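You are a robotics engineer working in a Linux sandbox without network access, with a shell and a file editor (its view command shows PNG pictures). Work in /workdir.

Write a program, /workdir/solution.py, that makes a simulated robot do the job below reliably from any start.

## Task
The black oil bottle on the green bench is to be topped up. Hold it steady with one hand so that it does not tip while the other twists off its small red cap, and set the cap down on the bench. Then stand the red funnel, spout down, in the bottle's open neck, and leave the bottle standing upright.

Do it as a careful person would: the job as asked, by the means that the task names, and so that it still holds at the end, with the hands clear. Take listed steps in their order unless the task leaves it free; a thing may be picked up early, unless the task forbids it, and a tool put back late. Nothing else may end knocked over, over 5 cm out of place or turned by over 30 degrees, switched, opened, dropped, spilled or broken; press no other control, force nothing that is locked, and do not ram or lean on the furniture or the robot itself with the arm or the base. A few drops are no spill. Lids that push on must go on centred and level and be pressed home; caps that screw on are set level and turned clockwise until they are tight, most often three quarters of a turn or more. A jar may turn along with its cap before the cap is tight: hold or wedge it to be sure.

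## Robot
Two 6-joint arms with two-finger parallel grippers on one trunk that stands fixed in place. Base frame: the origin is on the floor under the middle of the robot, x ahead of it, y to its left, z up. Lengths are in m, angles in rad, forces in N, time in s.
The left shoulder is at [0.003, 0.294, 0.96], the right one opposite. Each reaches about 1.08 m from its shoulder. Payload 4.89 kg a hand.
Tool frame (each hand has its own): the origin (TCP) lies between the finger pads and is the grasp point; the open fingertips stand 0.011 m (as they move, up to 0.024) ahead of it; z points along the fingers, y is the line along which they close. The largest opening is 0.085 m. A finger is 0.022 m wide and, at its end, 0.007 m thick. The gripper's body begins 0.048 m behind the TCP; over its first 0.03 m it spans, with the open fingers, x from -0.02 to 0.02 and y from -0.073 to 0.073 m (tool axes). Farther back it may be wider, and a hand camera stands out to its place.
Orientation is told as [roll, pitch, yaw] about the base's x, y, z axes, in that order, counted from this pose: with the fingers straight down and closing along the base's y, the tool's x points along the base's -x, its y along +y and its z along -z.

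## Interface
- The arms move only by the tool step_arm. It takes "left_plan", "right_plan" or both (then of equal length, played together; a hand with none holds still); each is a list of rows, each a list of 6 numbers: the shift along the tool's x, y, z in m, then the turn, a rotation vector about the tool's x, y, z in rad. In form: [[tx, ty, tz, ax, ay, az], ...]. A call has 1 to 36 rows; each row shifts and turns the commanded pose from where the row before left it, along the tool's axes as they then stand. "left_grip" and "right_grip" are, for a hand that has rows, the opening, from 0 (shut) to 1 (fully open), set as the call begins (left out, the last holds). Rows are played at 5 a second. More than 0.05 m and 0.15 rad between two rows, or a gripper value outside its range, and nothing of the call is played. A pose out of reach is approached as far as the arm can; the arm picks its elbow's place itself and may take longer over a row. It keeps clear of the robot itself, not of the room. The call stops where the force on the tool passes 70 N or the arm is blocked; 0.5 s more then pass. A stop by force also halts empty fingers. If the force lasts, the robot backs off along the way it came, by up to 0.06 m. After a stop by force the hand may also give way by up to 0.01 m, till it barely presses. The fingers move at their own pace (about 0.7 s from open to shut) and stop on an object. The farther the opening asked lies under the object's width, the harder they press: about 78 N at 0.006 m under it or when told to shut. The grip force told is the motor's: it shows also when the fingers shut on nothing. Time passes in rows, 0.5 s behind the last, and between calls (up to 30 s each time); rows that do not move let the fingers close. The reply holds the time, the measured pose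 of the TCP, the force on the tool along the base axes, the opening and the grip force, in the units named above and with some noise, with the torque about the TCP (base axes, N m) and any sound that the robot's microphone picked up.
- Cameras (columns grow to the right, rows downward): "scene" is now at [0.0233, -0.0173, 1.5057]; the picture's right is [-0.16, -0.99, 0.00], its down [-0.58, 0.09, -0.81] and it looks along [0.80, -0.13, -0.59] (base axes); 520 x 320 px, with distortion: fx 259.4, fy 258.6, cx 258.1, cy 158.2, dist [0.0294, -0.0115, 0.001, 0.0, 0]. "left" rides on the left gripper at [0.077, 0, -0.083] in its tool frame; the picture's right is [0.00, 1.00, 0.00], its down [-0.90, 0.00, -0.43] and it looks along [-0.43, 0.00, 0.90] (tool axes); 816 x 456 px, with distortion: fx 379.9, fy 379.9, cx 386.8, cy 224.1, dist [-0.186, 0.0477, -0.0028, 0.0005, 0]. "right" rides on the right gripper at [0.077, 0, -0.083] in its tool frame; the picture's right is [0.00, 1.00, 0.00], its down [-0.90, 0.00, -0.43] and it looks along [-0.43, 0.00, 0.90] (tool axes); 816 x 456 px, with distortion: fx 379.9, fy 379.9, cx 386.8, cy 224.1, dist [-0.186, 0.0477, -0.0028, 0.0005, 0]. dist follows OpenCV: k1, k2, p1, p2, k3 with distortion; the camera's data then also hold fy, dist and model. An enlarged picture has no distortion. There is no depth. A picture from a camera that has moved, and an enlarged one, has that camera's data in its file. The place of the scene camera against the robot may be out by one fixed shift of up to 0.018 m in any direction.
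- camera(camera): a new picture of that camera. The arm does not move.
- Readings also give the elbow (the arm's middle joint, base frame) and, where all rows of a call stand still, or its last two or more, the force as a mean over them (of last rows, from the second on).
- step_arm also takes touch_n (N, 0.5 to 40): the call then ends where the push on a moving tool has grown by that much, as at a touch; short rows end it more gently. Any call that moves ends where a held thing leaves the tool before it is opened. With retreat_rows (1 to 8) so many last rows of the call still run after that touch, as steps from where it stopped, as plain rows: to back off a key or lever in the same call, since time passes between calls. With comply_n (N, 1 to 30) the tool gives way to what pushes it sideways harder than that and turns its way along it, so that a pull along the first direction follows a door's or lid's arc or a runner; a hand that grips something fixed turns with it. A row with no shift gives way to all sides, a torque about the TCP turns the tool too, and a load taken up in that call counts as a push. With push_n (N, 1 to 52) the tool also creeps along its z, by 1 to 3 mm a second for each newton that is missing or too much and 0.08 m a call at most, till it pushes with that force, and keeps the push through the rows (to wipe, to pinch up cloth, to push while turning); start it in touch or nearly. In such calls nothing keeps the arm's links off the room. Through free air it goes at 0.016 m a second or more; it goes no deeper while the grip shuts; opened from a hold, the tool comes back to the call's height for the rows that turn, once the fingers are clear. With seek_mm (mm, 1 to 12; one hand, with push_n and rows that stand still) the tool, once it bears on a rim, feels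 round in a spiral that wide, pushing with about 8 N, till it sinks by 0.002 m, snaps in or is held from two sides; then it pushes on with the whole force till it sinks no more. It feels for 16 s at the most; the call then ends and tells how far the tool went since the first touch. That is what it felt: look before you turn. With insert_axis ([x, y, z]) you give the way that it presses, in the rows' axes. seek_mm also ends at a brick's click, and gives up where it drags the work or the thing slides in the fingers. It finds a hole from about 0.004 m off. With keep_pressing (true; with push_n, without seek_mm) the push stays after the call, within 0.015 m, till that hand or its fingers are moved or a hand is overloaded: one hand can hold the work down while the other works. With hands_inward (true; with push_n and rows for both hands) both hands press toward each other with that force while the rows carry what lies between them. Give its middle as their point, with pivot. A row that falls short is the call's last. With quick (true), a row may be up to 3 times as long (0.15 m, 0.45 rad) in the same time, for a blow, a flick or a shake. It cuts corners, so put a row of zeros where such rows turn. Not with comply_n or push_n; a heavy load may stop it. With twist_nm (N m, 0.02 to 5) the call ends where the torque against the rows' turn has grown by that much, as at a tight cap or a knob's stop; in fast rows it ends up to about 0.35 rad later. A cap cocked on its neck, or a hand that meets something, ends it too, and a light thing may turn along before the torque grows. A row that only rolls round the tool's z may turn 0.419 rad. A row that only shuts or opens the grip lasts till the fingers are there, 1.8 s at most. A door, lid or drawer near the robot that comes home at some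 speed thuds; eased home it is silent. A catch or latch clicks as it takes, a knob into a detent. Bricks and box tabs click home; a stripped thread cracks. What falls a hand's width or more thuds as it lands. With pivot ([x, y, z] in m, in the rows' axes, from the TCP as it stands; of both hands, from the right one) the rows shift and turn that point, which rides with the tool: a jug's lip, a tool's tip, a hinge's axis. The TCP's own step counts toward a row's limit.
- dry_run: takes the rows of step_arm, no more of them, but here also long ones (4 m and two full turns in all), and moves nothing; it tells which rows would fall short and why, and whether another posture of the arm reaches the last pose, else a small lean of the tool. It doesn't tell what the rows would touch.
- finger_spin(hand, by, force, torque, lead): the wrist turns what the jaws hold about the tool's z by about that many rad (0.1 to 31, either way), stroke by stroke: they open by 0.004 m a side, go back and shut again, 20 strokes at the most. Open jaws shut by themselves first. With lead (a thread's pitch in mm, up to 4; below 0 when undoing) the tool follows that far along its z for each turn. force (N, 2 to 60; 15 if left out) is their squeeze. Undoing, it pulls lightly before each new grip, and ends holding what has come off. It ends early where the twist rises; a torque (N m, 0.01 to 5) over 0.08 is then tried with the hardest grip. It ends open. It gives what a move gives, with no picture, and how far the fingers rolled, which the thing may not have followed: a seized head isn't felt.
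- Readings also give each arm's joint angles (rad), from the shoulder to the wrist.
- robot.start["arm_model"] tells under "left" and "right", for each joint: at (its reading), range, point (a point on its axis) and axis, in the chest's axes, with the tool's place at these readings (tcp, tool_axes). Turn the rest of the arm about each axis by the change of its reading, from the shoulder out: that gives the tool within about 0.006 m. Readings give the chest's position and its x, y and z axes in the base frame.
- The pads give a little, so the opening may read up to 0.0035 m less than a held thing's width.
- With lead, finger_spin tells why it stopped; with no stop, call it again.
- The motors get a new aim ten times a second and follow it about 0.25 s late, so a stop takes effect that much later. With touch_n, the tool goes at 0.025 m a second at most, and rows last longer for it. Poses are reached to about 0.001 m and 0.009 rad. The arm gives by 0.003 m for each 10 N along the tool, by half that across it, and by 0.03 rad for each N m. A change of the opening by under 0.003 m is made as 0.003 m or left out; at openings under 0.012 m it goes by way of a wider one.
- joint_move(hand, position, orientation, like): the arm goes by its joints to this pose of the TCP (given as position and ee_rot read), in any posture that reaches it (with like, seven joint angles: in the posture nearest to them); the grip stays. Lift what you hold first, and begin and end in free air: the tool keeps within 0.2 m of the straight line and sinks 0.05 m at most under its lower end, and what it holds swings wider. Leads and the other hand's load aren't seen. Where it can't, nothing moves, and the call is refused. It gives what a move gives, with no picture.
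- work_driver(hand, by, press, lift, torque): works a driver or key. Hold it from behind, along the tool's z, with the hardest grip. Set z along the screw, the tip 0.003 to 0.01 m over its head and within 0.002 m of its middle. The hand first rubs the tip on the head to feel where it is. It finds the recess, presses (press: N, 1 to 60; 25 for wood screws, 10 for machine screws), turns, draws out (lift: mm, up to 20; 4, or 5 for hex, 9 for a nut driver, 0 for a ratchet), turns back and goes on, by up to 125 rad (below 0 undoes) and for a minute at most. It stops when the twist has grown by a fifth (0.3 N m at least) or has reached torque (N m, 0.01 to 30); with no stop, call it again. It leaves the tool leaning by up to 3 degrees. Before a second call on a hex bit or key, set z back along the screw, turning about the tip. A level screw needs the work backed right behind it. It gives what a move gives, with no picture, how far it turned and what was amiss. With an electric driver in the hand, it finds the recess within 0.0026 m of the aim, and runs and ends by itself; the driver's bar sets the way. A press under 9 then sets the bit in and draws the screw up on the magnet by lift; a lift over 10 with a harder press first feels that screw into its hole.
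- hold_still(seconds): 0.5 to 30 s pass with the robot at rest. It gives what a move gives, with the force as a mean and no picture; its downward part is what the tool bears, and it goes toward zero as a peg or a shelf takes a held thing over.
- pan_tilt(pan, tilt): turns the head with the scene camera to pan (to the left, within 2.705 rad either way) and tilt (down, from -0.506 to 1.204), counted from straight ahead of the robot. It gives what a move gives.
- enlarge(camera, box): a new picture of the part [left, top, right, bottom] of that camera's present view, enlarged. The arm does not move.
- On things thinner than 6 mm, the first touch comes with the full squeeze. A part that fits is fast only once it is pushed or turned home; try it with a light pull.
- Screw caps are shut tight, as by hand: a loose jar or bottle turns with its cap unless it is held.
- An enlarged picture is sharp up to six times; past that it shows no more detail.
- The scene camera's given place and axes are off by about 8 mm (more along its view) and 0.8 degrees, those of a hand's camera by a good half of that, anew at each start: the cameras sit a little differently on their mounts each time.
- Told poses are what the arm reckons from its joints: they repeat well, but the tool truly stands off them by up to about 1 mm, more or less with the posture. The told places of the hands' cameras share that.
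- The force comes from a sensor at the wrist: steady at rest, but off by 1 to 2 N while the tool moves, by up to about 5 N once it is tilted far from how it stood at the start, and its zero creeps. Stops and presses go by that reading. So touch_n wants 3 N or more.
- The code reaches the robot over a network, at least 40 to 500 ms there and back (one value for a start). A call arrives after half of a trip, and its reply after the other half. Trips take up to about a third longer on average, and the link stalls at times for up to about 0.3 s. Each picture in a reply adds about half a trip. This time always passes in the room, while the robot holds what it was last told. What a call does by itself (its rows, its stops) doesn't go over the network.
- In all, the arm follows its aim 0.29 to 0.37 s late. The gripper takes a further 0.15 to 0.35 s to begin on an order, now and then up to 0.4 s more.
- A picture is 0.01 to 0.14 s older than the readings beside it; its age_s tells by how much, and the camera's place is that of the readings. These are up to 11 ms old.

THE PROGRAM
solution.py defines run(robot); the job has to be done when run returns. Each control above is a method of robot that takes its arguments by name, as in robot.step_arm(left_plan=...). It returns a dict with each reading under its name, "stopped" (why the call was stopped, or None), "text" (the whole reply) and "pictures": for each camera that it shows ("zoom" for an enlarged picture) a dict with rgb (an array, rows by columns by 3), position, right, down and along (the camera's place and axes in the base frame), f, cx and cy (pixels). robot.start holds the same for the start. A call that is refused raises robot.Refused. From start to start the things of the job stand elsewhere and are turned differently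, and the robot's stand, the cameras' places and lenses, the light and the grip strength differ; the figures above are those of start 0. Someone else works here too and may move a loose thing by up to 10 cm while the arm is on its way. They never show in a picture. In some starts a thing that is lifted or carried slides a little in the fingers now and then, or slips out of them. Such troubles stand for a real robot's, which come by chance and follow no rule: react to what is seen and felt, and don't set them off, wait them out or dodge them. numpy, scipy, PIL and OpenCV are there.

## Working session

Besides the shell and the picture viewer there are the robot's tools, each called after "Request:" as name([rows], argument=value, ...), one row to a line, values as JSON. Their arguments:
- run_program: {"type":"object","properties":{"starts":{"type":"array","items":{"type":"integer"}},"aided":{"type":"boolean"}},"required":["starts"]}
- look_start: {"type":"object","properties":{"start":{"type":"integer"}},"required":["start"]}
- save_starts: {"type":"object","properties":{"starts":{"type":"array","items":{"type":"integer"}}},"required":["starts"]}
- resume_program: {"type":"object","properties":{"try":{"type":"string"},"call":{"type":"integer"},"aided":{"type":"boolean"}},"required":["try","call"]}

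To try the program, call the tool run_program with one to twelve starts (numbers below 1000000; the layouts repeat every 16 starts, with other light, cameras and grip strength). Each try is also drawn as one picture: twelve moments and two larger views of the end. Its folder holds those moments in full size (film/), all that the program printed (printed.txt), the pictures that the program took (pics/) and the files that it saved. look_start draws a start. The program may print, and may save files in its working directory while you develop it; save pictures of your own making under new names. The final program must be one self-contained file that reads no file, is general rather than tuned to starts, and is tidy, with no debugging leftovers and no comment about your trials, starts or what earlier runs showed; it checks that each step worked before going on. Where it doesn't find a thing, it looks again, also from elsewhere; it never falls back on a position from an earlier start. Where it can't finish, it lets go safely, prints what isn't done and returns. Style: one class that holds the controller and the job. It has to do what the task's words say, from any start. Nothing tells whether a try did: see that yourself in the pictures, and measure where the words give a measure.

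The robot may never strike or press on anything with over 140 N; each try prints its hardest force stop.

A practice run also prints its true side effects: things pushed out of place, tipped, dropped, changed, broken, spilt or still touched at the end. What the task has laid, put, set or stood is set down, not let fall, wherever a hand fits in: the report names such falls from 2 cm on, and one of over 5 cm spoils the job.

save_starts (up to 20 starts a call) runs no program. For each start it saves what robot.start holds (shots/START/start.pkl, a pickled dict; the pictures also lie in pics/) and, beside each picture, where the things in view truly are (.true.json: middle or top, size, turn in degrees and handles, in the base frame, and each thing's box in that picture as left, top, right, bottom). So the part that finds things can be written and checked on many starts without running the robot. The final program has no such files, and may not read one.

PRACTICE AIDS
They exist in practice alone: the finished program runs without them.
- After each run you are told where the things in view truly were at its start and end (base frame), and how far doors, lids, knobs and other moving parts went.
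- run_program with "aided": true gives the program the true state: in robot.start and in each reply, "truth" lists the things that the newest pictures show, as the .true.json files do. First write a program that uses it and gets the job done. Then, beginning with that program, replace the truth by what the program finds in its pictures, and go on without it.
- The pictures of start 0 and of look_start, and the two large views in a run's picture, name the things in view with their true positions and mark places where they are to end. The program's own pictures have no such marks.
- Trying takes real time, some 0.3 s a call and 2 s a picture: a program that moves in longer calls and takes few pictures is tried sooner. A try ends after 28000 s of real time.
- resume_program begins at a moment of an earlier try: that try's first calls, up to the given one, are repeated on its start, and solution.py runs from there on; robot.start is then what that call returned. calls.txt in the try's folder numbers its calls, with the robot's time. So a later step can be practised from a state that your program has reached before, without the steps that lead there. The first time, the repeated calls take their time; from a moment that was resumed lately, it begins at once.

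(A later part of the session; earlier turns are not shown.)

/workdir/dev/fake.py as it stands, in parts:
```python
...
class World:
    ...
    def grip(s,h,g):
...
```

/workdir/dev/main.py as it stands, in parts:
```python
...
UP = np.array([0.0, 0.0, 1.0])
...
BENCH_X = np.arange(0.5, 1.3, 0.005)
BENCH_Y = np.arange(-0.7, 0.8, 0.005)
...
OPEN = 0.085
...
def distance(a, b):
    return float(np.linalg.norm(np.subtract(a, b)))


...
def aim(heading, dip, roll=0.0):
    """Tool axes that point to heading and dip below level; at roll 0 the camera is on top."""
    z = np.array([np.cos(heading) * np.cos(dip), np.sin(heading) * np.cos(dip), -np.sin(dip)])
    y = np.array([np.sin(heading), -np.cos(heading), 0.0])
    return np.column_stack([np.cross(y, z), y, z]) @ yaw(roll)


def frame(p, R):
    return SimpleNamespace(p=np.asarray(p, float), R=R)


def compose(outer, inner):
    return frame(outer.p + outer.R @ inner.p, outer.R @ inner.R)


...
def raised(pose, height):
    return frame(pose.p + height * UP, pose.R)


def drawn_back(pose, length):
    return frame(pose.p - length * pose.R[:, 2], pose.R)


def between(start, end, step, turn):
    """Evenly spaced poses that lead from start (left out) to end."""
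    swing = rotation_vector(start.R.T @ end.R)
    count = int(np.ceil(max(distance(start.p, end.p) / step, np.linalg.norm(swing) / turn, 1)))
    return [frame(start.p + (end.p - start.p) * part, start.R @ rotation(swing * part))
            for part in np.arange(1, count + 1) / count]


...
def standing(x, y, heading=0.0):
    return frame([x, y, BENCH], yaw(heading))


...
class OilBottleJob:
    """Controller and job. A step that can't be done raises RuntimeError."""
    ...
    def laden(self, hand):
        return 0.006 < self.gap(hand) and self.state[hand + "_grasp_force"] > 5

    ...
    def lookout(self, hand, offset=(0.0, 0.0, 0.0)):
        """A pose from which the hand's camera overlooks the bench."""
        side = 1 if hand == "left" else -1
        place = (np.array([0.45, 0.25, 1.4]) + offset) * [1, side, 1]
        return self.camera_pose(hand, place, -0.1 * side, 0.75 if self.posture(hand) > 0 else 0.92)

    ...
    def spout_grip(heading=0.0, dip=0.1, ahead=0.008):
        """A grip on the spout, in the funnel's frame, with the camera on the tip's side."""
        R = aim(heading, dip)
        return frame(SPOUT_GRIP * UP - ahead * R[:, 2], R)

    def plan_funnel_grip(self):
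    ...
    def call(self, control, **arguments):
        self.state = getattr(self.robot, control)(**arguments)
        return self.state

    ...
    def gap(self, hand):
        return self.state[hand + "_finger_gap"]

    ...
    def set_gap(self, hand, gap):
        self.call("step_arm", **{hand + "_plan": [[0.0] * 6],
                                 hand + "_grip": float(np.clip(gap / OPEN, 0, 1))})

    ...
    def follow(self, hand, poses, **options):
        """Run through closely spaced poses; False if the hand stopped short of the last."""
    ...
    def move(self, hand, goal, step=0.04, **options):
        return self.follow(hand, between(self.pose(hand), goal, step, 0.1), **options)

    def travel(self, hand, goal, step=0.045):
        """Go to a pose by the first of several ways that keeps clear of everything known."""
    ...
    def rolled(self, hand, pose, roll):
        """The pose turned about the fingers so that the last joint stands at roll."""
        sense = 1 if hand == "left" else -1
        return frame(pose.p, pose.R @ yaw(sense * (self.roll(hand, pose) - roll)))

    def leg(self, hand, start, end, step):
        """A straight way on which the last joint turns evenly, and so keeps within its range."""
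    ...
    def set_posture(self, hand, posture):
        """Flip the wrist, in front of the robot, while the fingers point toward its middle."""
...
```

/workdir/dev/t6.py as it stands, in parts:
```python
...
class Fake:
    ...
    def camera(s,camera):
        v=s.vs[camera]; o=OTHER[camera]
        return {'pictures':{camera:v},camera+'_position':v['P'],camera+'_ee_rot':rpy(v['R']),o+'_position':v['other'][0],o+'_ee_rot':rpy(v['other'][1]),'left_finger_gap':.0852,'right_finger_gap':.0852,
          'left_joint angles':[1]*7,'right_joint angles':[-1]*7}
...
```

```bash
cd /workdir; cat > dev/x1.py <<'EOF'

np.set_printoptions(precision=1, suppress=True, linewidth=170)
def run(robot):
    J = OilBottleJob(robot); T = {}; last = [None]; call = J.call
    def logged(control, **k):
        rep = call(control, **k)
        for t in rep.get('truth') or []: T[t['name']] = t
        return rep
    J.call = logged
    def note(tag):
        f = T['funnel']; P = J.pose('right')
        v = np.r_[P.R.T @ (np.array(f['centre']) - P.p) * 1e3, J.gap('right') * 2000, J.state['right_grasp_force'] / 2]
        if last[0] is None or np.abs(v - last[0]).max() > 1.8:
            print(f"{J.state['t']:.1f} {tag} {v[:3]} tilt {f['tilt']} gap {J.gap('right') * 1e3:.1f} f {J.state['right_grasp_force']:.0f} {f['centre']}"); last[0] = v
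        return np.linalg.norm(v[:3]) > 90
    G = J.pose('right')
    J.set_gap('right', 0.03); J.set_gap('right', GAP); note('shut')
    H = raised(G, 0.08)
    seq = [('lift', raised(G, h)) for h in (0.03, 0.065, 0.08)] + [('still0', H)] * STILL
    for r in np.arange(1, 7) * 0.45:
        seq += [(f'roll{r:.1f}', J.rolled('right', H, -r))] + [(f'still{r:.1f}', J.rolled('right', H, -r))] * (STILL if r > 2.6 or 1.3 < r < 1.4 else 0)
    for tag, pose in (seq + seq[::-1]) * CYC:
        J.follow('right', between(J.pose('right'), pose, 0.015, 0.11))
        if note(tag): break
    print('end', J.state['t'])
EOF
(cat dev/main.py; echo "GAP, STILL, CYC = 0.0, 8, 1"; cat dev/x1.py) > solution.py
```

```text
(no output)
```

Request:
resume_program(try="runs/023_start11", call=66, aided=true)

```text
start 11: the program ran to its end; ended at 205 s after 68 calls; force stops 0; side effects: oil funnel is still touched; picture: runs/024_start11/film.png
truly, at the start (base frame, m): way oil bottle middle [0.806, 0.085, 0.961], turned 4.0 degrees; funnel middle [0.794, -0.25, 0.912], turned 97.0 degrees
truly, at the end (base frame, m): way oil bottle middle [0.797, 0.124, 0.961], turned 2.0 degrees; funnel middle [0.792, -0.251, 0.942], turned 103.0 degrees; flat file middle [1.004, -0.27, 0.86], turned -86.0 degrees; burred adapter plate middle [0.98, -0.04, 0.855], turned -94.0 degrees; plug gauge middle [1.09, -0.255, 0.858], turned -95.0 degrees; job card middle [1.02, -0.53, 0.851], turned -87.0 degrees; hand countersink middle [1.158, -0.266, 0.862], turned -82.0 degrees; drilled adapter plate middle [0.97, 0.08, 0.855], turned -87.0 degrees
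121.3 shut [-26.9 -10.2   8.5] tilt 0 gap 18.0 f 65 [0.794, -0.25, 0.913]
193.8 still0 [-28.4  -9.1   6.6] tilt 0 gap 17.6 f 64 [0.792, -0.251, 0.991]
end 205.4
```

```bash
cd /workdir; python3 - <<'EOF'
s=open('dev/x1.py').read()
a=s.index("    H = raised(G, 0.08)")
s=s[:a]+'''    H = raised(G, 0.08); J.move('right', raised(G, 0.065), step=0.015); note('lift')
    for k in range(CYC):
        for tag, pose in (('over', J.rolled('right', H, -2.55)), ('back', H)):
            J.follow('right', between(J.pose('right'), pose, 0.015, W))
            if note(tag): print('lost', k, J.state['stopped']); return
    print('end', J.state['t'])
'''
open('dev/x2.py','w').write(s)
EOF
(cat dev/main.py; echo "GAP, W, CYC = 0.0, 0.11, 8"; cat dev/x2.py) > solution.py
```

```text
(no output)
```

Request:
resume_program(try="runs/023_start11", call=66, aided=true)

```text
start 11: the program ran to its end; ended at 215 s after 19 calls; force stops 0; side effects: oil funnel is still touched; picture: runs/025_start11/film.png
truly, at the start (base frame, m): way oil bottle middle [0.806, 0.085, 0.961], turned 4.0 degrees; funnel middle [0.794, -0.25, 0.912], turned 97.0 degrees
truly, at the end (base frame, m): way oil bottle middle [0.797, 0.124, 0.961], turned 2.0 degrees; funnel middle [0.774, -0.249, 0.964], turned 112.0 degrees; flat file middle [1.004, -0.27, 0.86], turned -86.0 degrees; burred adapter plate middle [0.98, -0.04, 0.855], turned -94.0 degrees; plug gauge middle [1.09, -0.255, 0.858], turned -95.0 degrees; job card middle [1.02, -0.53, 0.851], turned -87.0 degrees; hand countersink middle [1.158, -0.266, 0.862], turned -82.0 degrees; drilled adapter plate middle [0.97, 0.08, 0.855], turned -87.0 degrees
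121.3 shut [-26.9 -10.2   8.5] tilt 0 gap 18.0 f 65 [0.794, -0.25, 0.913]
163.4 over [-28.1 -10.1   6.3] tilt 144 gap 17.6 f 65 [0.796, -0.284, 1.037]
180.8 back [-34.6 -10.1   4.1] tilt 4 gap 16.8 f 65 [0.789, -0.25, 0.985]
186.5 over [-42.2 -10.    1.6] tilt 141 gap 16.0 f 65 [0.793, -0.292, 1.049]
192.2 back [-47.   -9.8   0.3] tilt 10 gap 15.6 f 64 [0.784, -0.25, 0.973]
197.9 over [-50.   -9.8  -1.8] tilt 138 gap 20.8 f 56 [0.79, -0.296, 1.056]
203.6 back [-52.5 -10.1  -3. ] tilt 15 gap 18.4 f 58 [0.78, -0.25, 0.968]
209.4 over [-55.9 -10.4  -8.3] tilt 133 gap 12.4 f 60 [0.784, -0.3, 1.061]
end 215.0
```

```bash
cd /workdir; sed -n '66,73p' runs/023_start11/calls.txt | cut -c1-330; cat > dev/x3.py <<'EOF'

def run(robot):
    J = OilBottleJob(robot); H = frame([0.808, -0.26, 1.02], J.pose('right').R)
    path = J.leg('right', J.pose('right'), J.rolled('right', H, -2.55), 0.03)
    J.follow('right', path)
    print(J.state['t'], J.gap('right'), J.state['stopped'])
EOF
cat dev/main.py dev/x3.py > solution.py
```

```text
66 117.7 s step_arm
67 119.7 s step_arm
68 121.3 s step_arm
69 123.2 s step_arm
70 123.5 s dry_run
71 126.8 s step_arm
72 128.3 s step_arm
73 130.2 s step_arm
```

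Request:
resume_program(try="runs/023_start11", call=70, aided=true)

```text
start 11: the program ran to its end; ended at 129 s after 1 calls; force stops 0; side effects: oil funnel is still touched; picture: runs/026_start11/film.png
truly, at the start (base frame, m): way oil bottle middle [0.806, 0.085, 0.961], turned 4.0 degrees; funnel middle [0.794, -0.25, 0.912], turned 97.0 degrees
truly, at the end (base frame, m): way oil bottle middle [0.797, 0.124, 0.961], turned 2.0 degrees; funnel middle [0.818, -0.283, 1.036], turned -102.0 degrees; flat file middle [1.004, -0.27, 0.86], turned -86.0 degrees; burred adapter plate middle [0.98, -0.04, 0.855], turned -94.0 degrees; plug gauge middle [1.09, -0.255, 0.858], turned -95.0 degrees; hand countersink middle [1.158, -0.266, 0.862], turned -82.0 degrees; job card middle [1.02, -0.53, 0.851], turned -87.0 degrees; drilled adapter plate middle [0.97, 0.08, 0.855], turned -87.0 degrees
129.2 0.018 None
```

```bash
cd /workdir; cat > solution.py <<'EOF'
def run(robot):
    print(robot.start['t'], robot.start['right_finger_gap'], robot.start['stopped'])
EOF
```

```text
(no output)
```

Request:
resume_program(try="runs/023_start11", call=71, aided=true)

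```text
start 11: the program ran to its end; ended at 129 s after 0 calls; force stops 0; side effects: oil funnel is still touched; picture: runs/027_start11/film.png
truly, at the start (base frame, m): way oil bottle middle [0.806, 0.085, 0.961], turned 4.0 degrees; funnel middle [0.794, -0.25, 0.912], turned 97.0 degrees
truly, at the end (base frame, m): way oil bottle middle [0.797, 0.124, 0.961], turned 2.0 degrees; funnel middle [0.817, -0.283, 1.036], turned -102.0 degrees; flat file middle [1.004, -0.27, 0.86], turned -86.0 degrees; burred adapter plate middle [0.98, -0.04, 0.855], turned -94.0 degrees; plug gauge middle [1.09, -0.255, 0.858], turned -95.0 degrees; hand countersink middle [1.158, -0.266, 0.862], turned -82.0 degrees; job card middle [1.02, -0.53, 0.851], turned -87.0 degrees; drilled adapter plate middle [0.97, 0.08, 0.855], turned -87.0 degrees
129.2 0.018 None
```

```bash
cd /workdir; for r in runs/01[012]_*; do case $r in *start11) continue;; esac; echo == $r; cut -c1-140 $r/printed.txt | tail -14; done; echo; grep -h -B8 -A3 'left the tool' runs/020_start7/log.txt | cut -c1-250
```

```text
== runs/010_start1
11.6 shut     [-26.  10.   8.] tilt 0 gap 0.0179 f 22.7 [0.84, -0.201, 0.913] 
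35.6 step 11  [-132.   66.  163.] tilt 110 gap 0.014 f 0.1 [1.002, -0.247, 0.879] stopped in row 10 (right hand): the held thing left the to
== runs/010_start14
13.7 shut     [-24.   4.  20.] tilt 0 gap 0.0184 f 21.0 [0.822, -0.121, 0.913] 
54.5 shut     [-24.   2.  21.] tilt 0 gap 0.018 f 22.6 [0.821, -0.118, 0.913] 
57.5 step 1   [-66.   0.  27.] tilt 5 gap 0.0152 f 4.8 [0.819, -0.116, 0.941] stopped in row 3 (right hand): the held thing left the tool; t
== runs/010_start17
12.2 shut     [-26.   9.   8.] tilt 0 gap 0.018 f 24.7 [0.84, -0.201, 0.913] 
52.9 shut     [-26.   9.   7.] tilt 0 gap 0.018 f 26.7 [0.841, -0.202, 0.913] 
92.5 shut     [-26.  10.   8.] tilt 0 gap 0.018 f 27.0 [0.841, -0.202, 0.913] 
== runs/010_start21
11.9 shut     [-26. -10.  13.] tilt 0 gap 0.018 f 22.2 [0.792, -0.041, 0.913] 
49.1 shut     [-25. -10.  14.] tilt 0 gap 0.018 f 23.6 [0.792, -0.042, 0.913] 
86.0 shut     [-25. -10.  14.] tilt 0 gap 0.018 f 22.6 [0.792, -0.041, 0.913] 
== runs/010_start27
11.0 shut     [-25. -10.  14.] tilt 0 gap 0.0181 f 25.0 [0.794, -0.25, 0.913] 
47.8 shut     [-25. -10.  14.] tilt 0 gap 0.0181 f 26.1 [0.794, -0.249, 0.913] 
84.9 shut     [-25. -10.  14.] tilt 0 gap 0.0181 f 26.0 [0.794, -0.249, 0.913] 
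== runs/010_start30
13.1 shut     [-25.   6.  20.] tilt 0 gap 0.0185 f 25.2 [0.822, -0.123, 0.913] 
22.5 step 3   [-24.   2.  19.] tilt 160 gap 0.018 f 23.0 [0.821, -0.124, 1.037] 
27.0 step 6   [-28.   0.  18.] tilt 166 gap 0.0172 f 19.6 [0.82, -0.063, 1.16] 
38.4 step 11  [-30.   4.  18.] tilt 3 gap 0.0172 f 19.9 [0.818, -0.121, 0.978] 
52.8 shut     [-24.   4.  21.] tilt 0 gap 0.0176 f 25.6 [0.818, -0.122, 0.913] 
54.3 step 0   [-50.   3.  25.] tilt 3 gap 0.0165 f 1.3 [0.817, -0.122, 0.916] 
58.6 step 2   [-51.   1.  25.] tilt 79 gap 0.0156 f 4.5 [0.84, -0.164, 1.003] 
90.9 shut     [-24.   5.  22.] tilt 0 gap 0.0176 f 24.7 [0.818, -0.124, 0.913] 
93.0 step 0   [-50.   4.  27.] tilt 1 gap 0.0161 f 11.7 [0.819, -0.124, 0.917] 
101.2 step 3   [-49.   1.  27.] tilt 161 gap 0.0161 f 11.2 [0.822, -0.134, 1.06] 
104.5 step 5   [-52.   0.  27.] tilt 166 gap 0.0156 f 9.5 [0.821, -0.091, 1.145] 
106.7 step 6   [-22.   5.  12.] tilt 159 gap 0.0185 f 27.5 [0.808, -0.064, 1.154] 
118.0 step 11  [-23.   8.  11.] tilt 15 gap 0.0185 f 26.8 [0.809, -0.13, 0.986] 
== runs/010_start5
12.2 shut     [-25. -10.  13.] tilt 0 gap 0.018 f 21.7 [0.791, -0.04, 0.913] 
16.9 step 2   [-140.  -27.  155.] tilt 113 gap 0.0149 f 0.1 [0.947, -0.091, 0.88] stopped in row 7 (right hand): the held thing left the too
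== runs/011_start1
11.9 shut     [-27.  10.   5.] tilt 0 gap 0.0179 f 60.4 [0.84, -0.201, 0.913] 
48.9 shut     [-26.  10.   6.] tilt 0 gap 0.0179 f 61.1 [0.839, -0.201, 0.913] 
70.4 step 10  [-24.   9. -23.] tilt 81 gap 0.0152 f 54.1 [0.82, -0.224, 1.015] 
86.4 shut     [-26.   9.   6.] tilt 0 gap 0.0175 f 61.2 [0.823, -0.209, 0.913] 
110.5 step 11  [-108.   76.   14.] tilt 0 gap 0.0 f 44.4 [0.843, -0.288, 0.912] stopped in row 11 (right hand): the held thing left the tool
== runs/011_start14
13.3 shut     [-24.   3.  18.] tilt 0 gap 0.0184 f 81.5 [0.822, -0.12, 0.913] 
53.3 shut     [-24.   3.  18.] tilt 0 gap 0.0184 f 81.8 [0.822, -0.118, 0.913] 
94.4 shut     [-24.   2.  18.] tilt 0 gap 0.018 f 81.8 [0.821, -0.116, 0.913] 
134.6 shut     [-24.   3.  20.] tilt 0 gap 0.018 f 81.3 [0.822, -0.115, 0.913] 
== runs/011_start30
16.0 step 1   [-25.   6.  18.] tilt 0 gap 0.018 f 64.7 [0.822, -0.122, 0.982] 
27.2 step 6   [-24.   3.  18.] tilt 166 gap 0.018 f 64.7 [0.821, -0.059, 1.156] 
38.5 step 11  [-25.   6.  18.] tilt 1 gap 0.018 f 64.9 [0.822, -0.123, 0.982] 
52.0 shut     [-23.   6.  19.] tilt 0 gap 0.0185 f 65.4 [0.822, -0.123, 0.913] 
69.9 step 8   [-21.   3.  19.] tilt 166 gap 0.0185 f 64.2 [0.821, -0.099, 1.075] 
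92.0 shut     [-24.   5.  19.] tilt 0 gap 0.018 f 65.0 [0.822, -0.122, 0.913] 
94.9 step 1   [-25.   5.  19.] tilt 1 gap 0.018 f 24.9 [0.821, -0.122, 0.982] 
98.2 step 2   [-26.   3.  19.] tilt 80 gap 0.018 f 64.7 [0.831, -0.141, 1.008] 
108.0 step 7   [-30.   2.  16.] tilt 166 gap 0.0167 f 64.0 [0.818, -0.084, 1.121] 
131.7 shut     [-23.   4.  19.] tilt 0 gap 0.0176 f 65.2 [0.818, -0.123, 0.913] 
138.2 step 2   [-29.   2.  17.] tilt 80 gap 0.0172 f 64.1 [0.828, -0.146, 1.007] 
143.1 step 4   [-26.   1.  17.] tilt 166 gap 0.0172 f 65.0 [0.816, -0.106, 1.078] 
149.8 step 8   [-31.   1.  16.] tilt 166 gap 0.0167 f 65.1 [0.813, -0.107, 1.082] 
158.0 step 11  [-35.   4.  14.] tilt 7 gap 0.0165 f 65.3 [0.812, -0.125, 0.973] 
== runs/011_start5
12.3 shut     [-26. -10.  11.] tilt 0 gap 0.0177 f 58.7 [0.792, -0.041, 0.913] 
13.6 step 0   [-27.  -9.  11.] tilt 1 gap 0.0177 f 38.7 [0.793, -0.041, 0.942] 
15.0 step 1   [-26.  -9.  11.] tilt 1 gap 0.0177 f 58.6 [0.792, -0.042, 0.982] 
36.9 step 11  [-126.  116.  140.] tilt 111 gap 0.0 f 47.3 [0.948, -0.153, 0.894] stopped in row 11 (right hand): the held thing left the too
== runs/012_start1
12.1 shut     [-27.  10. -19.] tilt 1 gap 0.0187 f 53.2 [0.838, -0.202, 0.913] 
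16.6 step 2   [-109.    3.   15.] tilt 0 gap 0.0 f 48.4 [0.877, -0.238, 0.912] stopped in row 5 (right hand): the held thing left the tool; 
== runs/012_start14
13.9 shut     [-24.   3.  -7.] tilt 1 gap 0.0192 f 74.1 [0.819, -0.12, 0.913] 
17.0 step 1   [-26.   4. -10.] tilt 4 gap 0.0152 f 75.4 [0.816, -0.122, 0.982] 
54.9 shut     [-24.   4.  -7.] tilt 0 gap 0.0192 f 74.1 [0.816, -0.121, 0.913] 
56.4 step 0   [-53.   3.   4.] tilt 0 gap 0.016 f 23.6 [0.821, -0.118, 0.913] 
58.0 step 1   [-53.   3.   2.] tilt 1 gap 0.0192 f 74.2 [0.82, -0.119, 0.954] 
66.5 step 4   [-51.   6.   3.] tilt 166 gap 0.0192 f 73.9 [0.821, -0.101, 1.097] 
73.2 step 8   [-51.   6.   2.] tilt 166 gap 0.018 f 74.4 [0.82, -0.102, 1.097] 
78.5 step 10  [-52.   4.  -2.] tilt 80 gap 0.0124 f 76.0 [0.838, -0.164, 1.001] 
96.0 shut     [-24.   3.  -8.] tilt 0 gap 0.0188 f 73.6 [0.814, -0.12, 0.913] 
136.4 shut     [-25.   4.  -7.] tilt 1 gap 0.0188 f 74.3 [0.812, -0.119, 0.913] 
154.3 step 8   [-24.   6. -11.] tilt 165 gap 0.0152 f 75.8 [0.807, -0.097, 1.068] 
== runs/012_start30
12.9 shut     [-25.   6.  -7.] tilt 0 gap 0.0187 f 57.6 [0.82, -0.123, 0.913] 
31.5 step 9   [-25.   2. -11.] tilt 160 gap 0.0152 f 58.1 [0.817, -0.124, 1.027] 
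52.0 shut     [-24.   6.  -7.] tilt 1 gap 0.0187 f 56.8 [0.817, -0.125, 0.913] 
55.1 step 1   [-71.   6.  -4.] tilt 24 gap 0.0191 f 1.3 [0.812, -0.127, 0.936] 
== runs/012_start5
12.3 shut     [-26. -10. -16.] tilt 0 gap 0.0143 f 52.4 [0.788, -0.043, 0.913] 
34.0 step 10  [-28.  -8. -16.] tilt 79 gap 0.0139 f 21.0 [0.803, -0.075, 0.993] 
37.2 step 11  [-27. -10. -16.] tilt 1 gap 0.0143 f 52.7 [0.788, -0.042, 0.982] 
50.8 shut     [-26. -10. -16.] tilt 0 gap 0.0152 f 51.8 [0.783, -0.043, 0.913] 
52.1 step 0   [-55.  -9.  -9.] tilt 0 gap 0.0139 f 39.3 [0.784, -0.043, 0.913] 
53.6 step 1   [-97.  -8. -12.] tilt 0 gap 0.0 f 47.3 [0.775, -0.048, 0.913] stopped in row 3 (right hand): the held thing left the tool; the

116  200.2   insert_funnel
118  202.6    travel -> True left [0.67  0.355 1.237] hd -27 dip 63 q [-0.24  0.02  0.    1.47  1.86  1.27 -0.65]
121  210.9    travel -> True right [0.743 0.22  1.121] hd 63 dip -6 q [ 0.45  0.79  0.    0.94  0.28 -0.92 -3.  ]
123  210.9     track_bottle -> [0.772 0.3   0.85 ] c=0.55 err [-4.8  4.8] yaw 1.7
123  210.9    track_funnel_in_hand -> True tip [21.984  0.    14.448] [0.755 0.232 1.225] c=0.00 err radial 10.3 axial 12.7 tilt 176/176
123  210.9   insert_funnel -> False
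123  210.9   put_down right
123  210.9    plan_put_down -> [ 0.884 -0.262  0.94 ] hd 7 dip 5
125  218.5      . step_arm right  [ 0.884 -0.263  1.112] gap 0.0 55.5 F [-2.3, 2.4, 3.8] stopped in row 28 (right hand): the held thing left the tool; the commanded pose is now the measured one way[0.777,0.295,0.961]t0 lid[0.777,0.475,0.861]t0 fun[0.
125  218.5     follow -> SHORT right by [ -0.3  -0.6 142.3] rot 0.00
125  218.5    travel -> False right [ 0.884 -0.262  0.97 ] hd 7 dip 5 q [-0.01  0.52  0.    1.29  0.15 -1.43 -0.01]
126  220.7    . step_arm right grip 8 [ 0.884 -0.263  1.113] gap 0.008 0.1 F [-2.4, 2.1, 4.2]  way[0.777,0.295,0.961]t0 lid[0.777,0.475,0.861]t0 fun[0.892,-0.109,0.875]t113
```

```bash
cd /workdir
cat > dev/x4.py <<'EOF'

np.set_printoptions(precision=0, suppress=True, linewidth=170)
def run(robot):
    J = OilBottleJob(robot); T = {}; last = [None]; call = J.call; out = []; rolls = [0]
    def keep(rep):
        for t in rep.get('truth') or []: T[t['name']] = t
        return rep
    J.call = lambda control, **k: keep(call(control, **k)); keep(robot.start)
    def where():
        f = T['funnel']; a = np.radians(f['yaw']); return standing(*(np.array(f['centre'])[:2] - 0.01 * np.array([np.cos(a), np.sin(a)])))
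    def note(tag):
        f = T['funnel']; P = J.pose('right'); v = P.R.T @ (np.array(f['centre']) - P.p) * 1e3
        if not J.laden('right'):
            keep(robot.camera(camera='scene')); f = T['funnel']
            out.append(f"DROP@{tag}{rolls[0]} {(np.array(f['centre']) - P.p)[:2] * 100}cm t{f['tilt']}"); return 2
        d = v - last[0] if last[0] is not None else 0 * v; last[0] = v
        if np.abs(d).max() > 6: out.append(f"{tag}{rolls[0]}{d[[0, 2]]}".replace(' ', '_'))
        return 0
    def roll(to, dip):
        P = J.pose('right'); hd = np.arctan2(P.R[1, 2], P.R[0, 2])
        a = J.rolled('right', frame(P.p, aim(hd, dip)), J.roll('right', P)); total = to - J.roll('right', a)
        n = int(np.ceil(abs(total) / W)); rolls[0] += 1
        J.call('step_arm', right_plan=[[0, 0, 0, 0, 0, total / n]] * n + [[0] * 6] * (W > 0.2))
    J.bottle = standing(*T['way oil bottle']['centre'][:2]); J.funnel = where(); J.room = np.full((len(BENCH_X), len(BENCH_Y)), 0.1)
    J.travel('left', J.lookout('left')); J.set_posture('right', -1)
    try:
        for cyc in range(CYC):
            if T['funnel']['tilt'] > 3 or T['funnel']['centre'][2] < 0.9: break
            J.funnel = where(); grip = J.plan_funnel_grip(); grip.pose = J.spout_grip(np.arctan2(grip.pose.R[1, 2], grip.pose.R[0, 2]), 0.1, AHEAD)
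            if distance(J.pose('right').p, compose(J.funnel, grip.pose).p) > 0.03:
                J.travel('right', drawn_back(compose(J.funnel, grip.pose), 0.12)); J.move('right', drawn_back(compose(where(), grip.pose), 0.06))
                J.move('right', drawn_back(compose(where(), grip.pose), 0.05))
            G = compose(where(), grip.pose); J.move('right', G); J.funnel = None
            J.set_gap('right', 0.03); J.set_gap('right', GAP); last[0] = None
            if note('shut'): break
            hd = np.arctan2(G.R[1, 2], G.R[0, 2]); H = frame(G.p + 0.08 * UP, aim(hd, DIP))
            def carry(): P = J.pose('right'); J.follow('right', between(P, raised(P, 0.1), 0.015, 0.1) + between(raised(P, 0.1), P, 0.015, 0.1))
            steps = [('lift', lambda: J.follow('right', between(G, raised(G, 0.02), 0.02, 0.1) + between(raised(G, 0.02), H, 0.02, 0.1))),
                     ('over', lambda: roll(-2.6, DIP)), ('carry', carry), ('back', lambda: roll(J.roll('right', H), DIP)),
                     ('down', lambda: J.move('right', raised(G, 0.04), step=0.02))]
            for tag, act in steps:
                act()
                if note(tag): break
            else:
                J.move('right', raised(G, -0.01), step=0.005, touch_n=4); J.set_gap('right', 0.03); J.set_gap('right', OPEN); continue
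            J.set_gap('right', OPEN); J.travel('right', J.lookout('right'))
    except RuntimeError as e: out.append(str(e))
    print('ROLLS', rolls[0], ' '.join(out))
EOF
(cat dev/main.py; echo "GAP, W, CYC, DIP, AHEAD = 0.0, 0.11, 6, 0.1, 0.008"; cat dev/x4.py) > solution.py
```

```text
(no output)
```

Request:
run_program(starts=[1,3,5,6,7,11,14,30], aided=true)

```text
start 1: the program ran to its end; ended at 173 s after 84 calls; force stops 0; side effects: none; picture: runs/028_start1/film.png
truly, at the start (base frame, m): way oil bottle middle [0.769, 0.174, 0.961], turned -153.0 degrees; funnel middle [0.84, -0.201, 0.912], turned -94.0 degrees; lid middle [0.769, 0.174, 1.065], turned -153.0 degrees
truly, at the end (base frame, m): way oil bottle middle [0.769, 0.174, 0.961], turned -153.0 degrees; funnel middle [0.742, -0.692, 0.912], turned -75.0 degrees; vice jaw middle [0.709, -1.01, 0.92], slid to 0.0 (shut 0.0, open 0.08); job card middle [1.02, -0.53, 0.851], turned -87.0 degrees; ink pad middle [1.1, -0.68, 0.858], turned -90.0 degrees; lid middle [0.769, 0.174, 1.065], turned -153.0 degrees; rubber stamp middle [1.15, -0.55, 0.889], turned -90.0 degrees; cotton rag middle [1.13, -0.865, 0.851], its own corners [[1.019, -0.814, 0.851], [1.019, -0.816, 0.853], [1.238, -0.819, 0.853], [1.239, -0.817, 0.851]], 58% lying open
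truly, parts that move: marker power switch turns from 0 (shut) to 90 (open) degrees: 0 at the start, 0 to 0 on the way, 0 at the end; vice jaw slides from 0 (shut) to 80 (open) mm: 0 at the start, 0 to 0 on the way, 0 at the end
ROLLS 9 DROP@lift2 [ 0. -0.]cm t0 DROP@back4 [  4. -27.]cm t1 DROP@over7 [ -8. -21.]cm t0

start 3: the program ran to its end; ended at 186 s after 77 calls; force stops 0; side effects: none; picture: runs/028_start3/film.png
truly, at the start (base frame, m): way oil bottle middle [0.95, 0.07, 0.961], turned -135.0 degrees; funnel middle [0.842, -0.092, 0.912], turned 171.0 degrees
truly, at the end (base frame, m): way oil bottle middle [0.95, 0.07, 0.961], turned -135.0 degrees; funnel middle [0.839, -0.101, 0.912], turned -180.0 degrees; lid middle [0.95, 0.07, 1.065], turned -135.0 degrees; flat file middle [1.054, -0.27, 0.86], turned -86.0 degrees; burred adapter plate middle [1.1, -0.072, 0.855], turned -94.0 degrees; drilled adapter plate middle [1.09, 0.048, 0.855], turned -87.0 degrees; plug gauge middle [1.14, -0.255, 0.858], turned -95.0 degrees; hand countersink middle [1.208, -0.266, 0.862], turned -82.0 degrees; milled pump housing middle [1.1, 0.23, 0.865], turned -87.0 degrees
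ROLLS 12

start 5: the program ran to its end; ended at 181 s after 82 calls; force stops 0; side effects: none; picture: runs/028_start5/film.png
truly, at the start (base frame, m): way oil bottle middle [0.857, 0.298, 0.961], turned 127.0 degrees; funnel middle [0.792, -0.041, 0.912], turned 98.0 degrees
truly, at the end (base frame, m): way oil bottle middle [0.857, 0.298, 0.961], turned 127.0 degrees; funnel middle [0.949, -0.09, 0.923], turned -37.0 degrees; flat file middle [0.954, -0.22, 0.86], turned -86.0 degrees; burred adapter plate middle [0.964, 0.01, 0.855], turned -94.0 degrees; plug gauge middle [1.04, -0.205, 0.858], turned -95.0 degrees; drilled adapter plate middle [0.954, 0.13, 0.855], turned -87.0 degrees; hand countersink middle [1.108, -0.216, 0.862], turned -82.0 degrees; job card middle [0.97, -0.48, 0.851], turned -87.0 degrees; lid middle [0.857, 0.298, 1.065], turned 127.0 degrees; tapping fixture toggle clamp middle [1.25, 0.012, 0.933], turned to 85.0 degrees (shut 0.0, open 85.0); milled pump housing middle [1.0, 0.28, 0.865], turned -87.0 degrees
truly, parts that move: tapping fixture toggle clamp turns from 0 (shut) to 85 (open) degrees: 85 at the start, 85 to 85 on the way, 85 at the end
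ROLLS 10 DROP@carry1 [2. 4.]cm t8 DROP@over2 [  6. -11.]cm t0 over9[_2._24.]

start 6: the program ran to its end; ended at 175 s after 82 calls; force stops 0; side effects: none; picture: runs/028_start6/film.png
truly, at the start (base frame, m): way oil bottle middle [0.771, 0.233, 0.961], turned 15.0 degrees; funnel middle [0.831, -0.177, 0.912], turned -128.0 degrees; lid middle [0.771, 0.233, 1.065], turned 15.0 degrees
truly, at the end (base frame, m): way oil bottle middle [0.771, 0.233, 0.961], turned 15.0 degrees; funnel middle [0.927, -0.234, 0.912], turned 169.0 degrees; flat file middle [1.005, -0.22, 0.86], turned -85.0 degrees; plug gauge middle [1.09, -0.205, 0.858], turned -95.0 degrees; hand countersink middle [1.158, -0.216, 0.862], turned -82.0 degrees; job card middle [1.02, -0.48, 0.851], turned -87.0 degrees; burred adapter plate middle [1.116, 0.01, 0.855], turned -94.0 degrees; rubber stamp middle [1.15, -0.5, 0.889], turned -90.0 degrees; lid middle [0.771, 0.233, 1.065], turned 15.0 degrees; marker power switch middle [1.265, -0.425, 0.905], turned to 0.0 degrees (shut 0.0, open 90.0); drilled adapter plate middle [1.106, 0.13, 0.855], turned -87.0 degrees; marker head middle [1.321, -0.24, 1.094], slid to 0.0 (shut 0.0, open 0.095); ink pad middle [1.1, -0.63, 0.858], turned -90.0 degrees; tapping fixture toggle clamp middle [1.3, 0.012, 0.933], turned to 85.0 degrees (shut 0.0, open 85.0)
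truly, parts that move: tapping fixture toggle clamp turns from 0 (shut) to 85 (open) degrees: 85 at the start, 85 to 85 on the way, 85 at the end; marker head slides from 0 (shut) to 95 (open) mm: 0 at the start, 0 to 0 on the way, 0 at the end; marker power switch turns from 0 (shut) to 90 (open) degrees: 0 at the start, 0 to 0 on the way, 0 at the end
ROLLS 10 DROP@lift0 [ 3. -1.]cm t0 over5[-9._-3.] DROP@back8 [  3. -11.]cm t0

start 7: the program ran to its end; ended at 211 s after 90 calls; force stops 0; side effects: none; picture: runs/028_start7/film.png
truly, at the start (base frame, m): way oil bottle middle [0.879, 0.368, 0.961], turned 21.0 degrees; funnel middle [0.824, -0.22, 0.912], turned 157.0 degrees
truly, at the end (base frame, m): way oil bottle middle [0.879, 0.368, 0.961], turned 21.0 degrees; funnel middle [0.902, -0.183, 0.912], turned 175.0 degrees; flat file middle [1.004, -0.22, 0.86], turned -86.0 degrees; plug gauge middle [1.09, -0.205, 0.858], turned -95.0 degrees; hand countersink middle [1.158, -0.216, 0.862], turned -82.0 degrees; burred adapter plate middle [1.096, 0.01, 0.855], turned -94.0 degrees; job card middle [1.02, -0.48, 0.851], turned -87.0 degrees; drilled adapter plate middle [1.086, 0.13, 0.855], turned -87.0 degrees; rubber stamp middle [1.15, -0.5, 0.889], turned -90.0 degrees; marker power switch middle [1.265, -0.425, 0.905], turned to 0.0 degrees (shut 0.0, open 90.0); marker head middle [1.321, -0.24, 1.094], slid to 0.0 (shut 0.0, open 0.095); tapping fixture toggle clamp middle [1.3, 0.012, 0.933], turned to 85.0 degrees (shut 0.0, open 85.0)
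truly, parts that move: marker power switch turns from 0 (shut) to 90 (open) degrees: 0 at the start, 0 to 0 on the way, 0 at the end; marker head slides from 0 (shut) to 95 (open) mm: 0 at the start, 0 to 0 on the way, 0 at the end; tapping fixture toggle clamp turns from 0 (shut) to 85 (open) degrees: 85 at the start, 85 to 85 on the way, 85 at the end
ROLLS 12 back2[-1._12.] lift2[-23.___2.] over3[-6._-2.] lift4[-8.__1.] DROP@down10 [-1.  0.]cm t0 carry11[-10.__-3.]

start 11: the program ran to its end; ended at 197 s after 77 calls; force stops 0; side effects: none; picture: runs/028_start11/film.png
truly, at the start (base frame, m): way oil bottle middle [0.806, 0.085, 0.961], turned 4.0 degrees; funnel middle [0.794, -0.25, 0.912], turned 97.0 degrees
truly, at the end (base frame, m): way oil bottle middle [0.806, 0.085, 0.961], turned 4.0 degrees; funnel middle [0.768, -0.249, 0.912], turned 105.0 degrees; flat file middle [1.004, -0.27, 0.86], turned -86.0 degrees; burred adapter plate middle [0.98, -0.04, 0.855], turned -94.0 degrees; plug gauge middle [1.09, -0.255, 0.858], turned -95.0 degrees; lid middle [0.806, 0.085, 1.065], turned 4.0 degrees; job card middle [1.02, -0.53, 0.851], turned -87.0 degrees; hand countersink middle [1.158, -0.266, 0.862], turned -82.0 degrees; drilled adapter plate middle [0.97, 0.08, 0.855], turned -87.0 degrees
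ROLLS 12

start 14: the program ran to its end; ended at 203 s after 77 calls; force stops 0; side effects: none; picture: runs/028_start14/film.png
truly, at the start (base frame, m): way oil bottle middle [0.785, 0.316, 0.961], turned 83.0 degrees; funnel middle [0.822, -0.121, 0.912], turned -12.0 degrees; lid middle [0.785, 0.316, 1.065], turned 83.0 degrees
truly, at the end (base frame, m): way oil bottle middle [0.785, 0.316, 0.961], turned 83.0 degrees; funnel middle [0.816, -0.114, 0.912], turned 0.0 degrees; burred adapter plate middle [1.057, -0.04, 0.855], turned -94.0 degrees; flat file middle [1.054, -0.27, 0.86], turned -86.0 degrees; drilled adapter plate middle [1.047, 0.08, 0.855], turned -87.0 degrees; lid middle [0.785, 0.316, 1.065], turned 83.0 degrees; plug gauge middle [1.14, -0.255, 0.858], turned -95.0 degrees; hand countersink middle [1.208, -0.266, 0.862], turned -82.0 degrees
ROLLS 12

start 30: the program ran to its end; ended at 199 s after 77 calls; force stops 0; side effects: none; picture: runs/028_start30/film.png
truly, at the start (base frame, m): way oil bottle middle [0.785, 0.316, 0.961], turned 83.0 degrees; funnel middle [0.822, -0.121, 0.912], turned -12.0 degrees; lid middle [0.785, 0.316, 1.065], turned 83.0 degrees
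truly, at the end (base frame, m): way oil bottle middle [0.785, 0.316, 0.961], turned 83.0 degrees; funnel middle [0.817, -0.126, 0.912], turned 0.0 degrees; burred adapter plate middle [1.057, -0.04, 0.855], turned -94.0 degrees; flat file middle [1.054, -0.27, 0.86], turned -86.0 degrees; drilled adapter plate middle [1.047, 0.08, 0.855], turned -87.0 degrees; plug gauge middle [1.14, -0.255, 0.858], turned -95.0 degrees; lid middle [0.785, 0.316, 1.065], turned 83.0 degrees; hand countersink middle [1.208, -0.266, 0.862], turned -82.0 degrees
ROLLS 12
```

```bash
cd /workdir; (cat dev/main.py; echo "GAP, W, CYC, DIP, AHEAD = 0.0, 0.38, 6, 0.1, 0.008"; cat dev/x4.py) > solution.py
```

```text
(no output)
```

Request:
run_program(starts=[1,5,6,7,11,30], aided=true)

```text
start 1: the program ran to its end; ended at 38 s after 21 calls; force stops 0; side effects: none; picture: runs/029_start1/film.png
truly, at the start (base frame, m): way oil bottle middle [0.769, 0.174, 0.961], turned -153.0 degrees; funnel middle [0.84, -0.201, 0.912], turned -94.0 degrees; lid middle [0.769, 0.174, 1.065], turned -153.0 degrees
truly, at the end (base frame, m): way oil bottle middle [0.769, 0.174, 0.961], turned -153.0 degrees; funnel middle [0.773, -0.382, 0.875], turned -69.0 degrees; lid middle [0.769, 0.174, 1.065], turned -153.0 degrees
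ROLLS 1 DROP@carry1 [-4. -2.]cm t63

start 5: the program ran to its end; ended at 33 s after 20 calls; force stops 0; side effects: none; picture: runs/029_start5/film.png
truly, at the start (base frame, m): way oil bottle middle [0.857, 0.298, 0.961], turned 127.0 degrees; funnel middle [0.792, -0.041, 0.912], turned 98.0 degrees
truly, at the end (base frame, m): way oil bottle middle [0.857, 0.298, 0.961], turned 127.0 degrees; funnel middle [0.945, -0.145, 0.894], turned 73.0 degrees; lid middle [0.857, 0.298, 1.065], turned 127.0 degrees
ROLLS 1 DROP@over1 [16. -9.]cm t110

start 6: the program ran to its end; ended at 150 s after 87 calls; force stops 0; side effects: none; picture: runs/029_start6/film.png
truly, at the start (base frame, m): way oil bottle middle [0.771, 0.233, 0.961], turned 15.0 degrees; funnel middle [0.831, -0.177, 0.912], turned -128.0 degrees; lid middle [0.771, 0.233, 1.065], turned 15.0 degrees
truly, at the end (base frame, m): way oil bottle middle [0.771, 0.233, 0.961], turned 15.0 degrees; funnel middle [0.876, -0.653, 0.912], turned -158.0 degrees; ink pad middle [1.1, -0.63, 0.858], turned -90.0 degrees; job card middle [1.02, -0.48, 0.851], turned -87.0 degrees; rubber stamp middle [1.15, -0.5, 0.889], turned -90.0 degrees; cotton rag middle [1.13, -0.815, 0.851], its own corners [[1.019, -0.764, 0.851], [1.02, -0.766, 0.853], [1.238, -0.769, 0.853], [1.239, -0.766, 0.851]], 58% lying open; lid middle [0.771, 0.233, 1.065], turned 15.0 degrees; vice screw bar middle [0.635, -0.96, 0.896], turned to 0.0 degrees (shut 0.0, open 200.0); marker start button middle [1.271, -0.535, 0.91], slid to -0.0 (shut 0.0, open 0.003); marker power switch middle [1.265, -0.425, 0.905], turned to 0.0 degrees (shut 0.0, open 90.0)
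truly, parts that move: marker power switch turns from 0 (shut) to 90 (open) degrees: 0 at the start, 0 to 0 on the way, 0 at the end; vice jaw slides from 0 (shut) to 80 (open) mm: 0 at the start, 0 to 0 on the way, 0 at the end; vice screw bar turns from 0 (shut) to 200 (open) degrees: 0 at the start, 0 to 0 on the way, 0 at the end; marker start button slides from 0 (shut) to 3 (open) mm: -0 at the start, -0 to -0 on the way, -0 at the end
ROLLS 11 DROP@over3 [ -0. -24.]cm t2 over6[-3._11.] DROP@back9 [  0. -25.]cm t0

start 7: the program ran to its end; ended at 162 s after 81 calls; force stops 0; side effects: none; picture: runs/029_start7/film.png
truly, at the start (base frame, m): way oil bottle middle [0.879, 0.368, 0.961], turned 21.0 degrees; funnel middle [0.824, -0.22, 0.912], turned 157.0 degrees
truly, at the end (base frame, m): way oil bottle middle [0.879, 0.368, 0.961], turned 21.0 degrees; funnel middle [0.849, -0.21, 0.912], turned 144.0 degrees; flat file middle [1.004, -0.22, 0.86], turned -86.0 degrees; plug gauge middle [1.09, -0.205, 0.858], turned -95.0 degrees; job card middle [1.02, -0.48, 0.851], turned -87.0 degrees; hand countersink middle [1.158, -0.216, 0.862], turned -82.0 degrees; burred adapter plate middle [1.096, 0.01, 0.855], turned -94.0 degrees; rubber stamp middle [1.15, -0.5, 0.889], turned -90.0 degrees; drilled adapter plate middle [1.086, 0.13, 0.855], turned -87.0 degrees
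ROLLS 12 down10[-36.__16.] back12[-15.__10.]

start 11: the program ran to its end; ended at 158 s after 77 calls; force stops 0; side effects: none; picture: runs/029_start11/film.png
truly, at the start (base frame, m): way oil bottle middle [0.806, 0.085, 0.961], turned 4.0 degrees; funnel middle [0.794, -0.25, 0.912], turned 97.0 degrees
truly, at the end (base frame, m): way oil bottle middle [0.806, 0.085, 0.961], turned 4.0 degrees; funnel middle [0.777, -0.304, 0.912], turned 104.0 degrees; flat file middle [1.004, -0.27, 0.86], turned -86.0 degrees; plug gauge middle [1.09, -0.255, 0.858], turned -95.0 degrees; job card middle [1.02, -0.53, 0.851], turned -87.0 degrees; burred adapter plate middle [0.98, -0.04, 0.855], turned -94.0 degrees; hand countersink middle [1.158, -0.266, 0.862], turned -82.0 degrees; lid middle [0.806, 0.085, 1.065], turned 4.0 degrees; rubber stamp middle [1.15, -0.55, 0.889], turned -90.0 degrees; drilled adapter plate middle [0.97, 0.08, 0.855], turned -87.0 degrees
ROLLS 12 carry7[-8._-2.]

start 30: the program ran to its end; ended at 41 s after 21 calls; force stops 0; side effects: oil funnel on the floor; picture: runs/029_start30/film.png
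truly, at the start (base frame, m): way oil bottle middle [0.785, 0.316, 0.961], turned 83.0 degrees; funnel middle [0.822, -0.121, 0.912], turned -12.0 degrees; lid middle [0.785, 0.316, 1.065], turned 83.0 degrees
truly, at the end (base frame, m): way oil bottle middle [0.785, 0.316, 0.961], turned 83.0 degrees; funnel middle [0.233, 0.084, 0.031], turned 168.0 degrees; lid middle [0.785, 0.316, 1.065], turned 83.0 degrees
ROLLS 1 DROP@carry1 [-8. 28.]cm t113
```

```bash
cd /workdir; python3 - <<'EOF'
s=open('dev/x4.py').read()
s=s.replace("roll(-2.6, DIP)","roll(-2.95, DIP)")
s=s.replace("    print('ROLLS'","    robot.pan_tilt(pan=2.5, tilt=-0.5); robot.camera(camera='scene')\n    print('ROLLS'")
s=s.replace("""        if np.abs(d).max() > 6:""","""        if tag == 'shut': f0[0] = J.state['right_grasp_force']
        if J.state['right_grasp_force'] < 0.75 * f0[0]: out.append(f"f{J.state['right_grasp_force']:.0f}")
        if np.abs(d).max() > 6:""").replace("rolls = [0]","rolls = [0]; f0 = [0]")
s=s.replace("if not J.laden('right'):","if np.linalg.norm(v) > 75 or J.state['right_grasp_force'] < 0.5 or J.gap('right') < 0.006:")
s=s.replace("'ROLLS', rolls[0],","'ROLLS', rolls[0], f0[0],")
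open('dev/x4.py','w').write(s)
EOF
(cat dev/main.py; echo "GAP, W, CYC, DIP, AHEAD = 0.014, 0.145, 6, -0.25, 0.008"; cat dev/x4.py) > solution.py
```

```text
(no output)
```

Request:
run_program(starts=[1,5,6,7,11,30], aided=true)

```text
start 1: the program ran to its end; ended at 187 s after 79 calls; force stops 0; side effects: none; picture: runs/030_start1/film.png
truly, at the start (base frame, m): way oil bottle middle [0.769, 0.174, 0.961], turned -153.0 degrees; funnel middle [0.84, -0.201, 0.912], turned -94.0 degrees; lid middle [0.769, 0.174, 1.065], turned -153.0 degrees
truly, at the end (base frame, m): way oil bottle middle [0.769, 0.174, 0.961], turned -153.0 degrees; funnel middle [0.737, -0.214, 0.912], turned -98.0 degrees; flat file middle [1.004, -0.27, 0.86], turned -86.0 degrees; lid middle [0.769, 0.174, 1.065], turned -153.0 degrees; plug gauge middle [1.09, -0.255, 0.858], turned -95.0 degrees; burred adapter plate middle [1.098, -0.04, 0.855], turned -94.0 degrees; hand countersink middle [1.158, -0.266, 0.862], turned -82.0 degrees; job card middle [1.02, -0.53, 0.851], turned -87.0 degrees
ROLLS 12 23.6 f16 carry3[-11._-10.] f15 f15

start 5: the program ran to its end; ended at 105 s after 50 calls; force stops 0; side effects: oil funnel on the floor; picture: runs/030_start5/film.png
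truly, at the start (base frame, m): way oil bottle middle [0.857, 0.298, 0.961], turned 127.0 degrees; funnel middle [0.792, -0.041, 0.912], turned 98.0 degrees
truly, at the end (base frame, m): way oil bottle middle [0.857, 0.298, 0.961], turned 127.0 degrees; funnel middle [0.428, 0.048, 0.025], turned 125.0 degrees; lid middle [0.857, 0.298, 1.065], turned 127.0 degrees
ROLLS 6 26.1 f6 back2[__6._-32.] f6 f8 lift4[-29.___3.] f8 f7 DROP@back6 [ -1. -39.]cm t113

start 6: the program ran to its end; ended at 179 s after 79 calls; force stops 0; side effects: none; picture: runs/030_start6/film.png
truly, at the start (base frame, m): way oil bottle middle [0.771, 0.233, 0.961], turned 15.0 degrees; funnel middle [0.831, -0.177, 0.912], turned -128.0 degrees; lid middle [0.771, 0.233, 1.065], turned 15.0 degrees
truly, at the end (base frame, m): way oil bottle middle [0.771, 0.233, 0.961], turned 15.0 degrees; funnel middle [0.762, -0.161, 0.912], turned -128.0 degrees; flat file middle [1.004, -0.22, 0.86], turned -86.0 degrees; plug gauge middle [1.09, -0.205, 0.858], turned -95.0 degrees; lid middle [0.771, 0.233, 1.065], turned 15.0 degrees; burred adapter plate middle [1.116, 0.01, 0.855], turned -94.0 degrees; hand countersink middle [1.158, -0.216, 0.862], turned -82.0 degrees; job card middle [1.02, -0.48, 0.851], turned -87.0 degrees
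ROLLS 12 20.0 back4[-7._-3.] f14

start 7: the program ran to its end; ended at 178 s after 86 calls; force stops 0; side effects: none; picture: runs/030_start7/film.png
truly, at the start (base frame, m): way oil bottle middle [0.879, 0.368, 0.961], turned 21.0 degrees; funnel middle [0.824, -0.22, 0.912], turned 157.0 degrees
truly, at the end (base frame, m): way oil bottle middle [0.879, 0.368, 0.961], turned 21.0 degrees; funnel middle [0.842, -0.271, 0.912], turned 117.0 degrees
truly, parts that move: marker power switch turns from 0 (shut) to 90 (open) degrees: 0 at the start, 0 to 0 on the way, 0 at the end; marker head slides from 0 (shut) to 95 (open) mm: 0 at the start, 0 to 0 on the way, 0 at the end
ROLLS 9 21.3 DROP@over1 [ 6. -5.]cm t0 over4[-6._-3.] f10 carry4[-15.__-8.] f9 f10 f7 lift5[-34.___3.] f7 f7 f8 f8 f4 over8[__4._-34.] f5 f6 f5 DROP@lift9 [1. 1.]cm t0

start 11: the program ran to its end; ended at 172 s after 83 calls; force stops 0; side effects: none; picture: runs/030_start11/film.png
truly, at the start (base frame, m): way oil bottle middle [0.806, 0.085, 0.961], turned 4.0 degrees; funnel middle [0.794, -0.25, 0.912], turned 97.0 degrees
truly, at the end (base frame, m): way oil bottle middle [0.806, 0.085, 0.961], turned 4.0 degrees; funnel middle [0.926, -0.423, 0.912], turned 179.0 degrees; lid middle [0.806, 0.085, 1.065], turned 4.0 degrees
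truly, parts that move: marker power switch turns from 0 (shut) to 90 (open) degrees: 0 at the start, 0 to 0 on the way, 0 at the end; marker head slides from 0 (shut) to 95 (open) mm: 0 at the start, 0 to 0 on the way, 0 at the end
ROLLS 7 18.7 DROP@lift0 [ 4. -3.]cm t0 f6 carry1[__2._-38.] f6 f6 DROP@lift2 [11. -0.]cm t0 f1 lift6[-47.__-7.] DROP@over7 [  4. -12.]cm t0

start 30: the program ran to its end; ended at 189 s after 80 calls; force stops 0; side effects: none; picture: runs/030_start30/film.png
truly, at the start (base frame, m): way oil bottle middle [0.785, 0.316, 0.961], turned 83.0 degrees; funnel middle [0.822, -0.121, 0.912], turned -12.0 degrees; lid middle [0.785, 0.316, 1.065], turned 83.0 degrees
truly, at the end (base frame, m): way oil bottle middle [0.785, 0.316, 0.961], turned 83.0 degrees; funnel middle [0.843, -0.101, 0.912], turned 29.0 degrees; burred adapter plate middle [1.057, -0.04, 0.855], turned -94.0 degrees; flat file middle [1.054, -0.27, 0.86], turned -86.0 degrees; drilled adapter plate middle [1.047, 0.08, 0.855], turned -87.0 degrees; plug gauge middle [1.14, -0.255, 0.858], turned -95.0 degrees; lid middle [0.785, 0.316, 1.065], turned 83.0 degrees; hand countersink middle [1.208, -0.266, 0.862], turned -82.0 degrees; milled pump housing middle [1.1, 0.23, 0.865], turned -87.0 degrees
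ROLLS 10 28.6 f23 DROP@lift2 [5. 3.]cm t0
```

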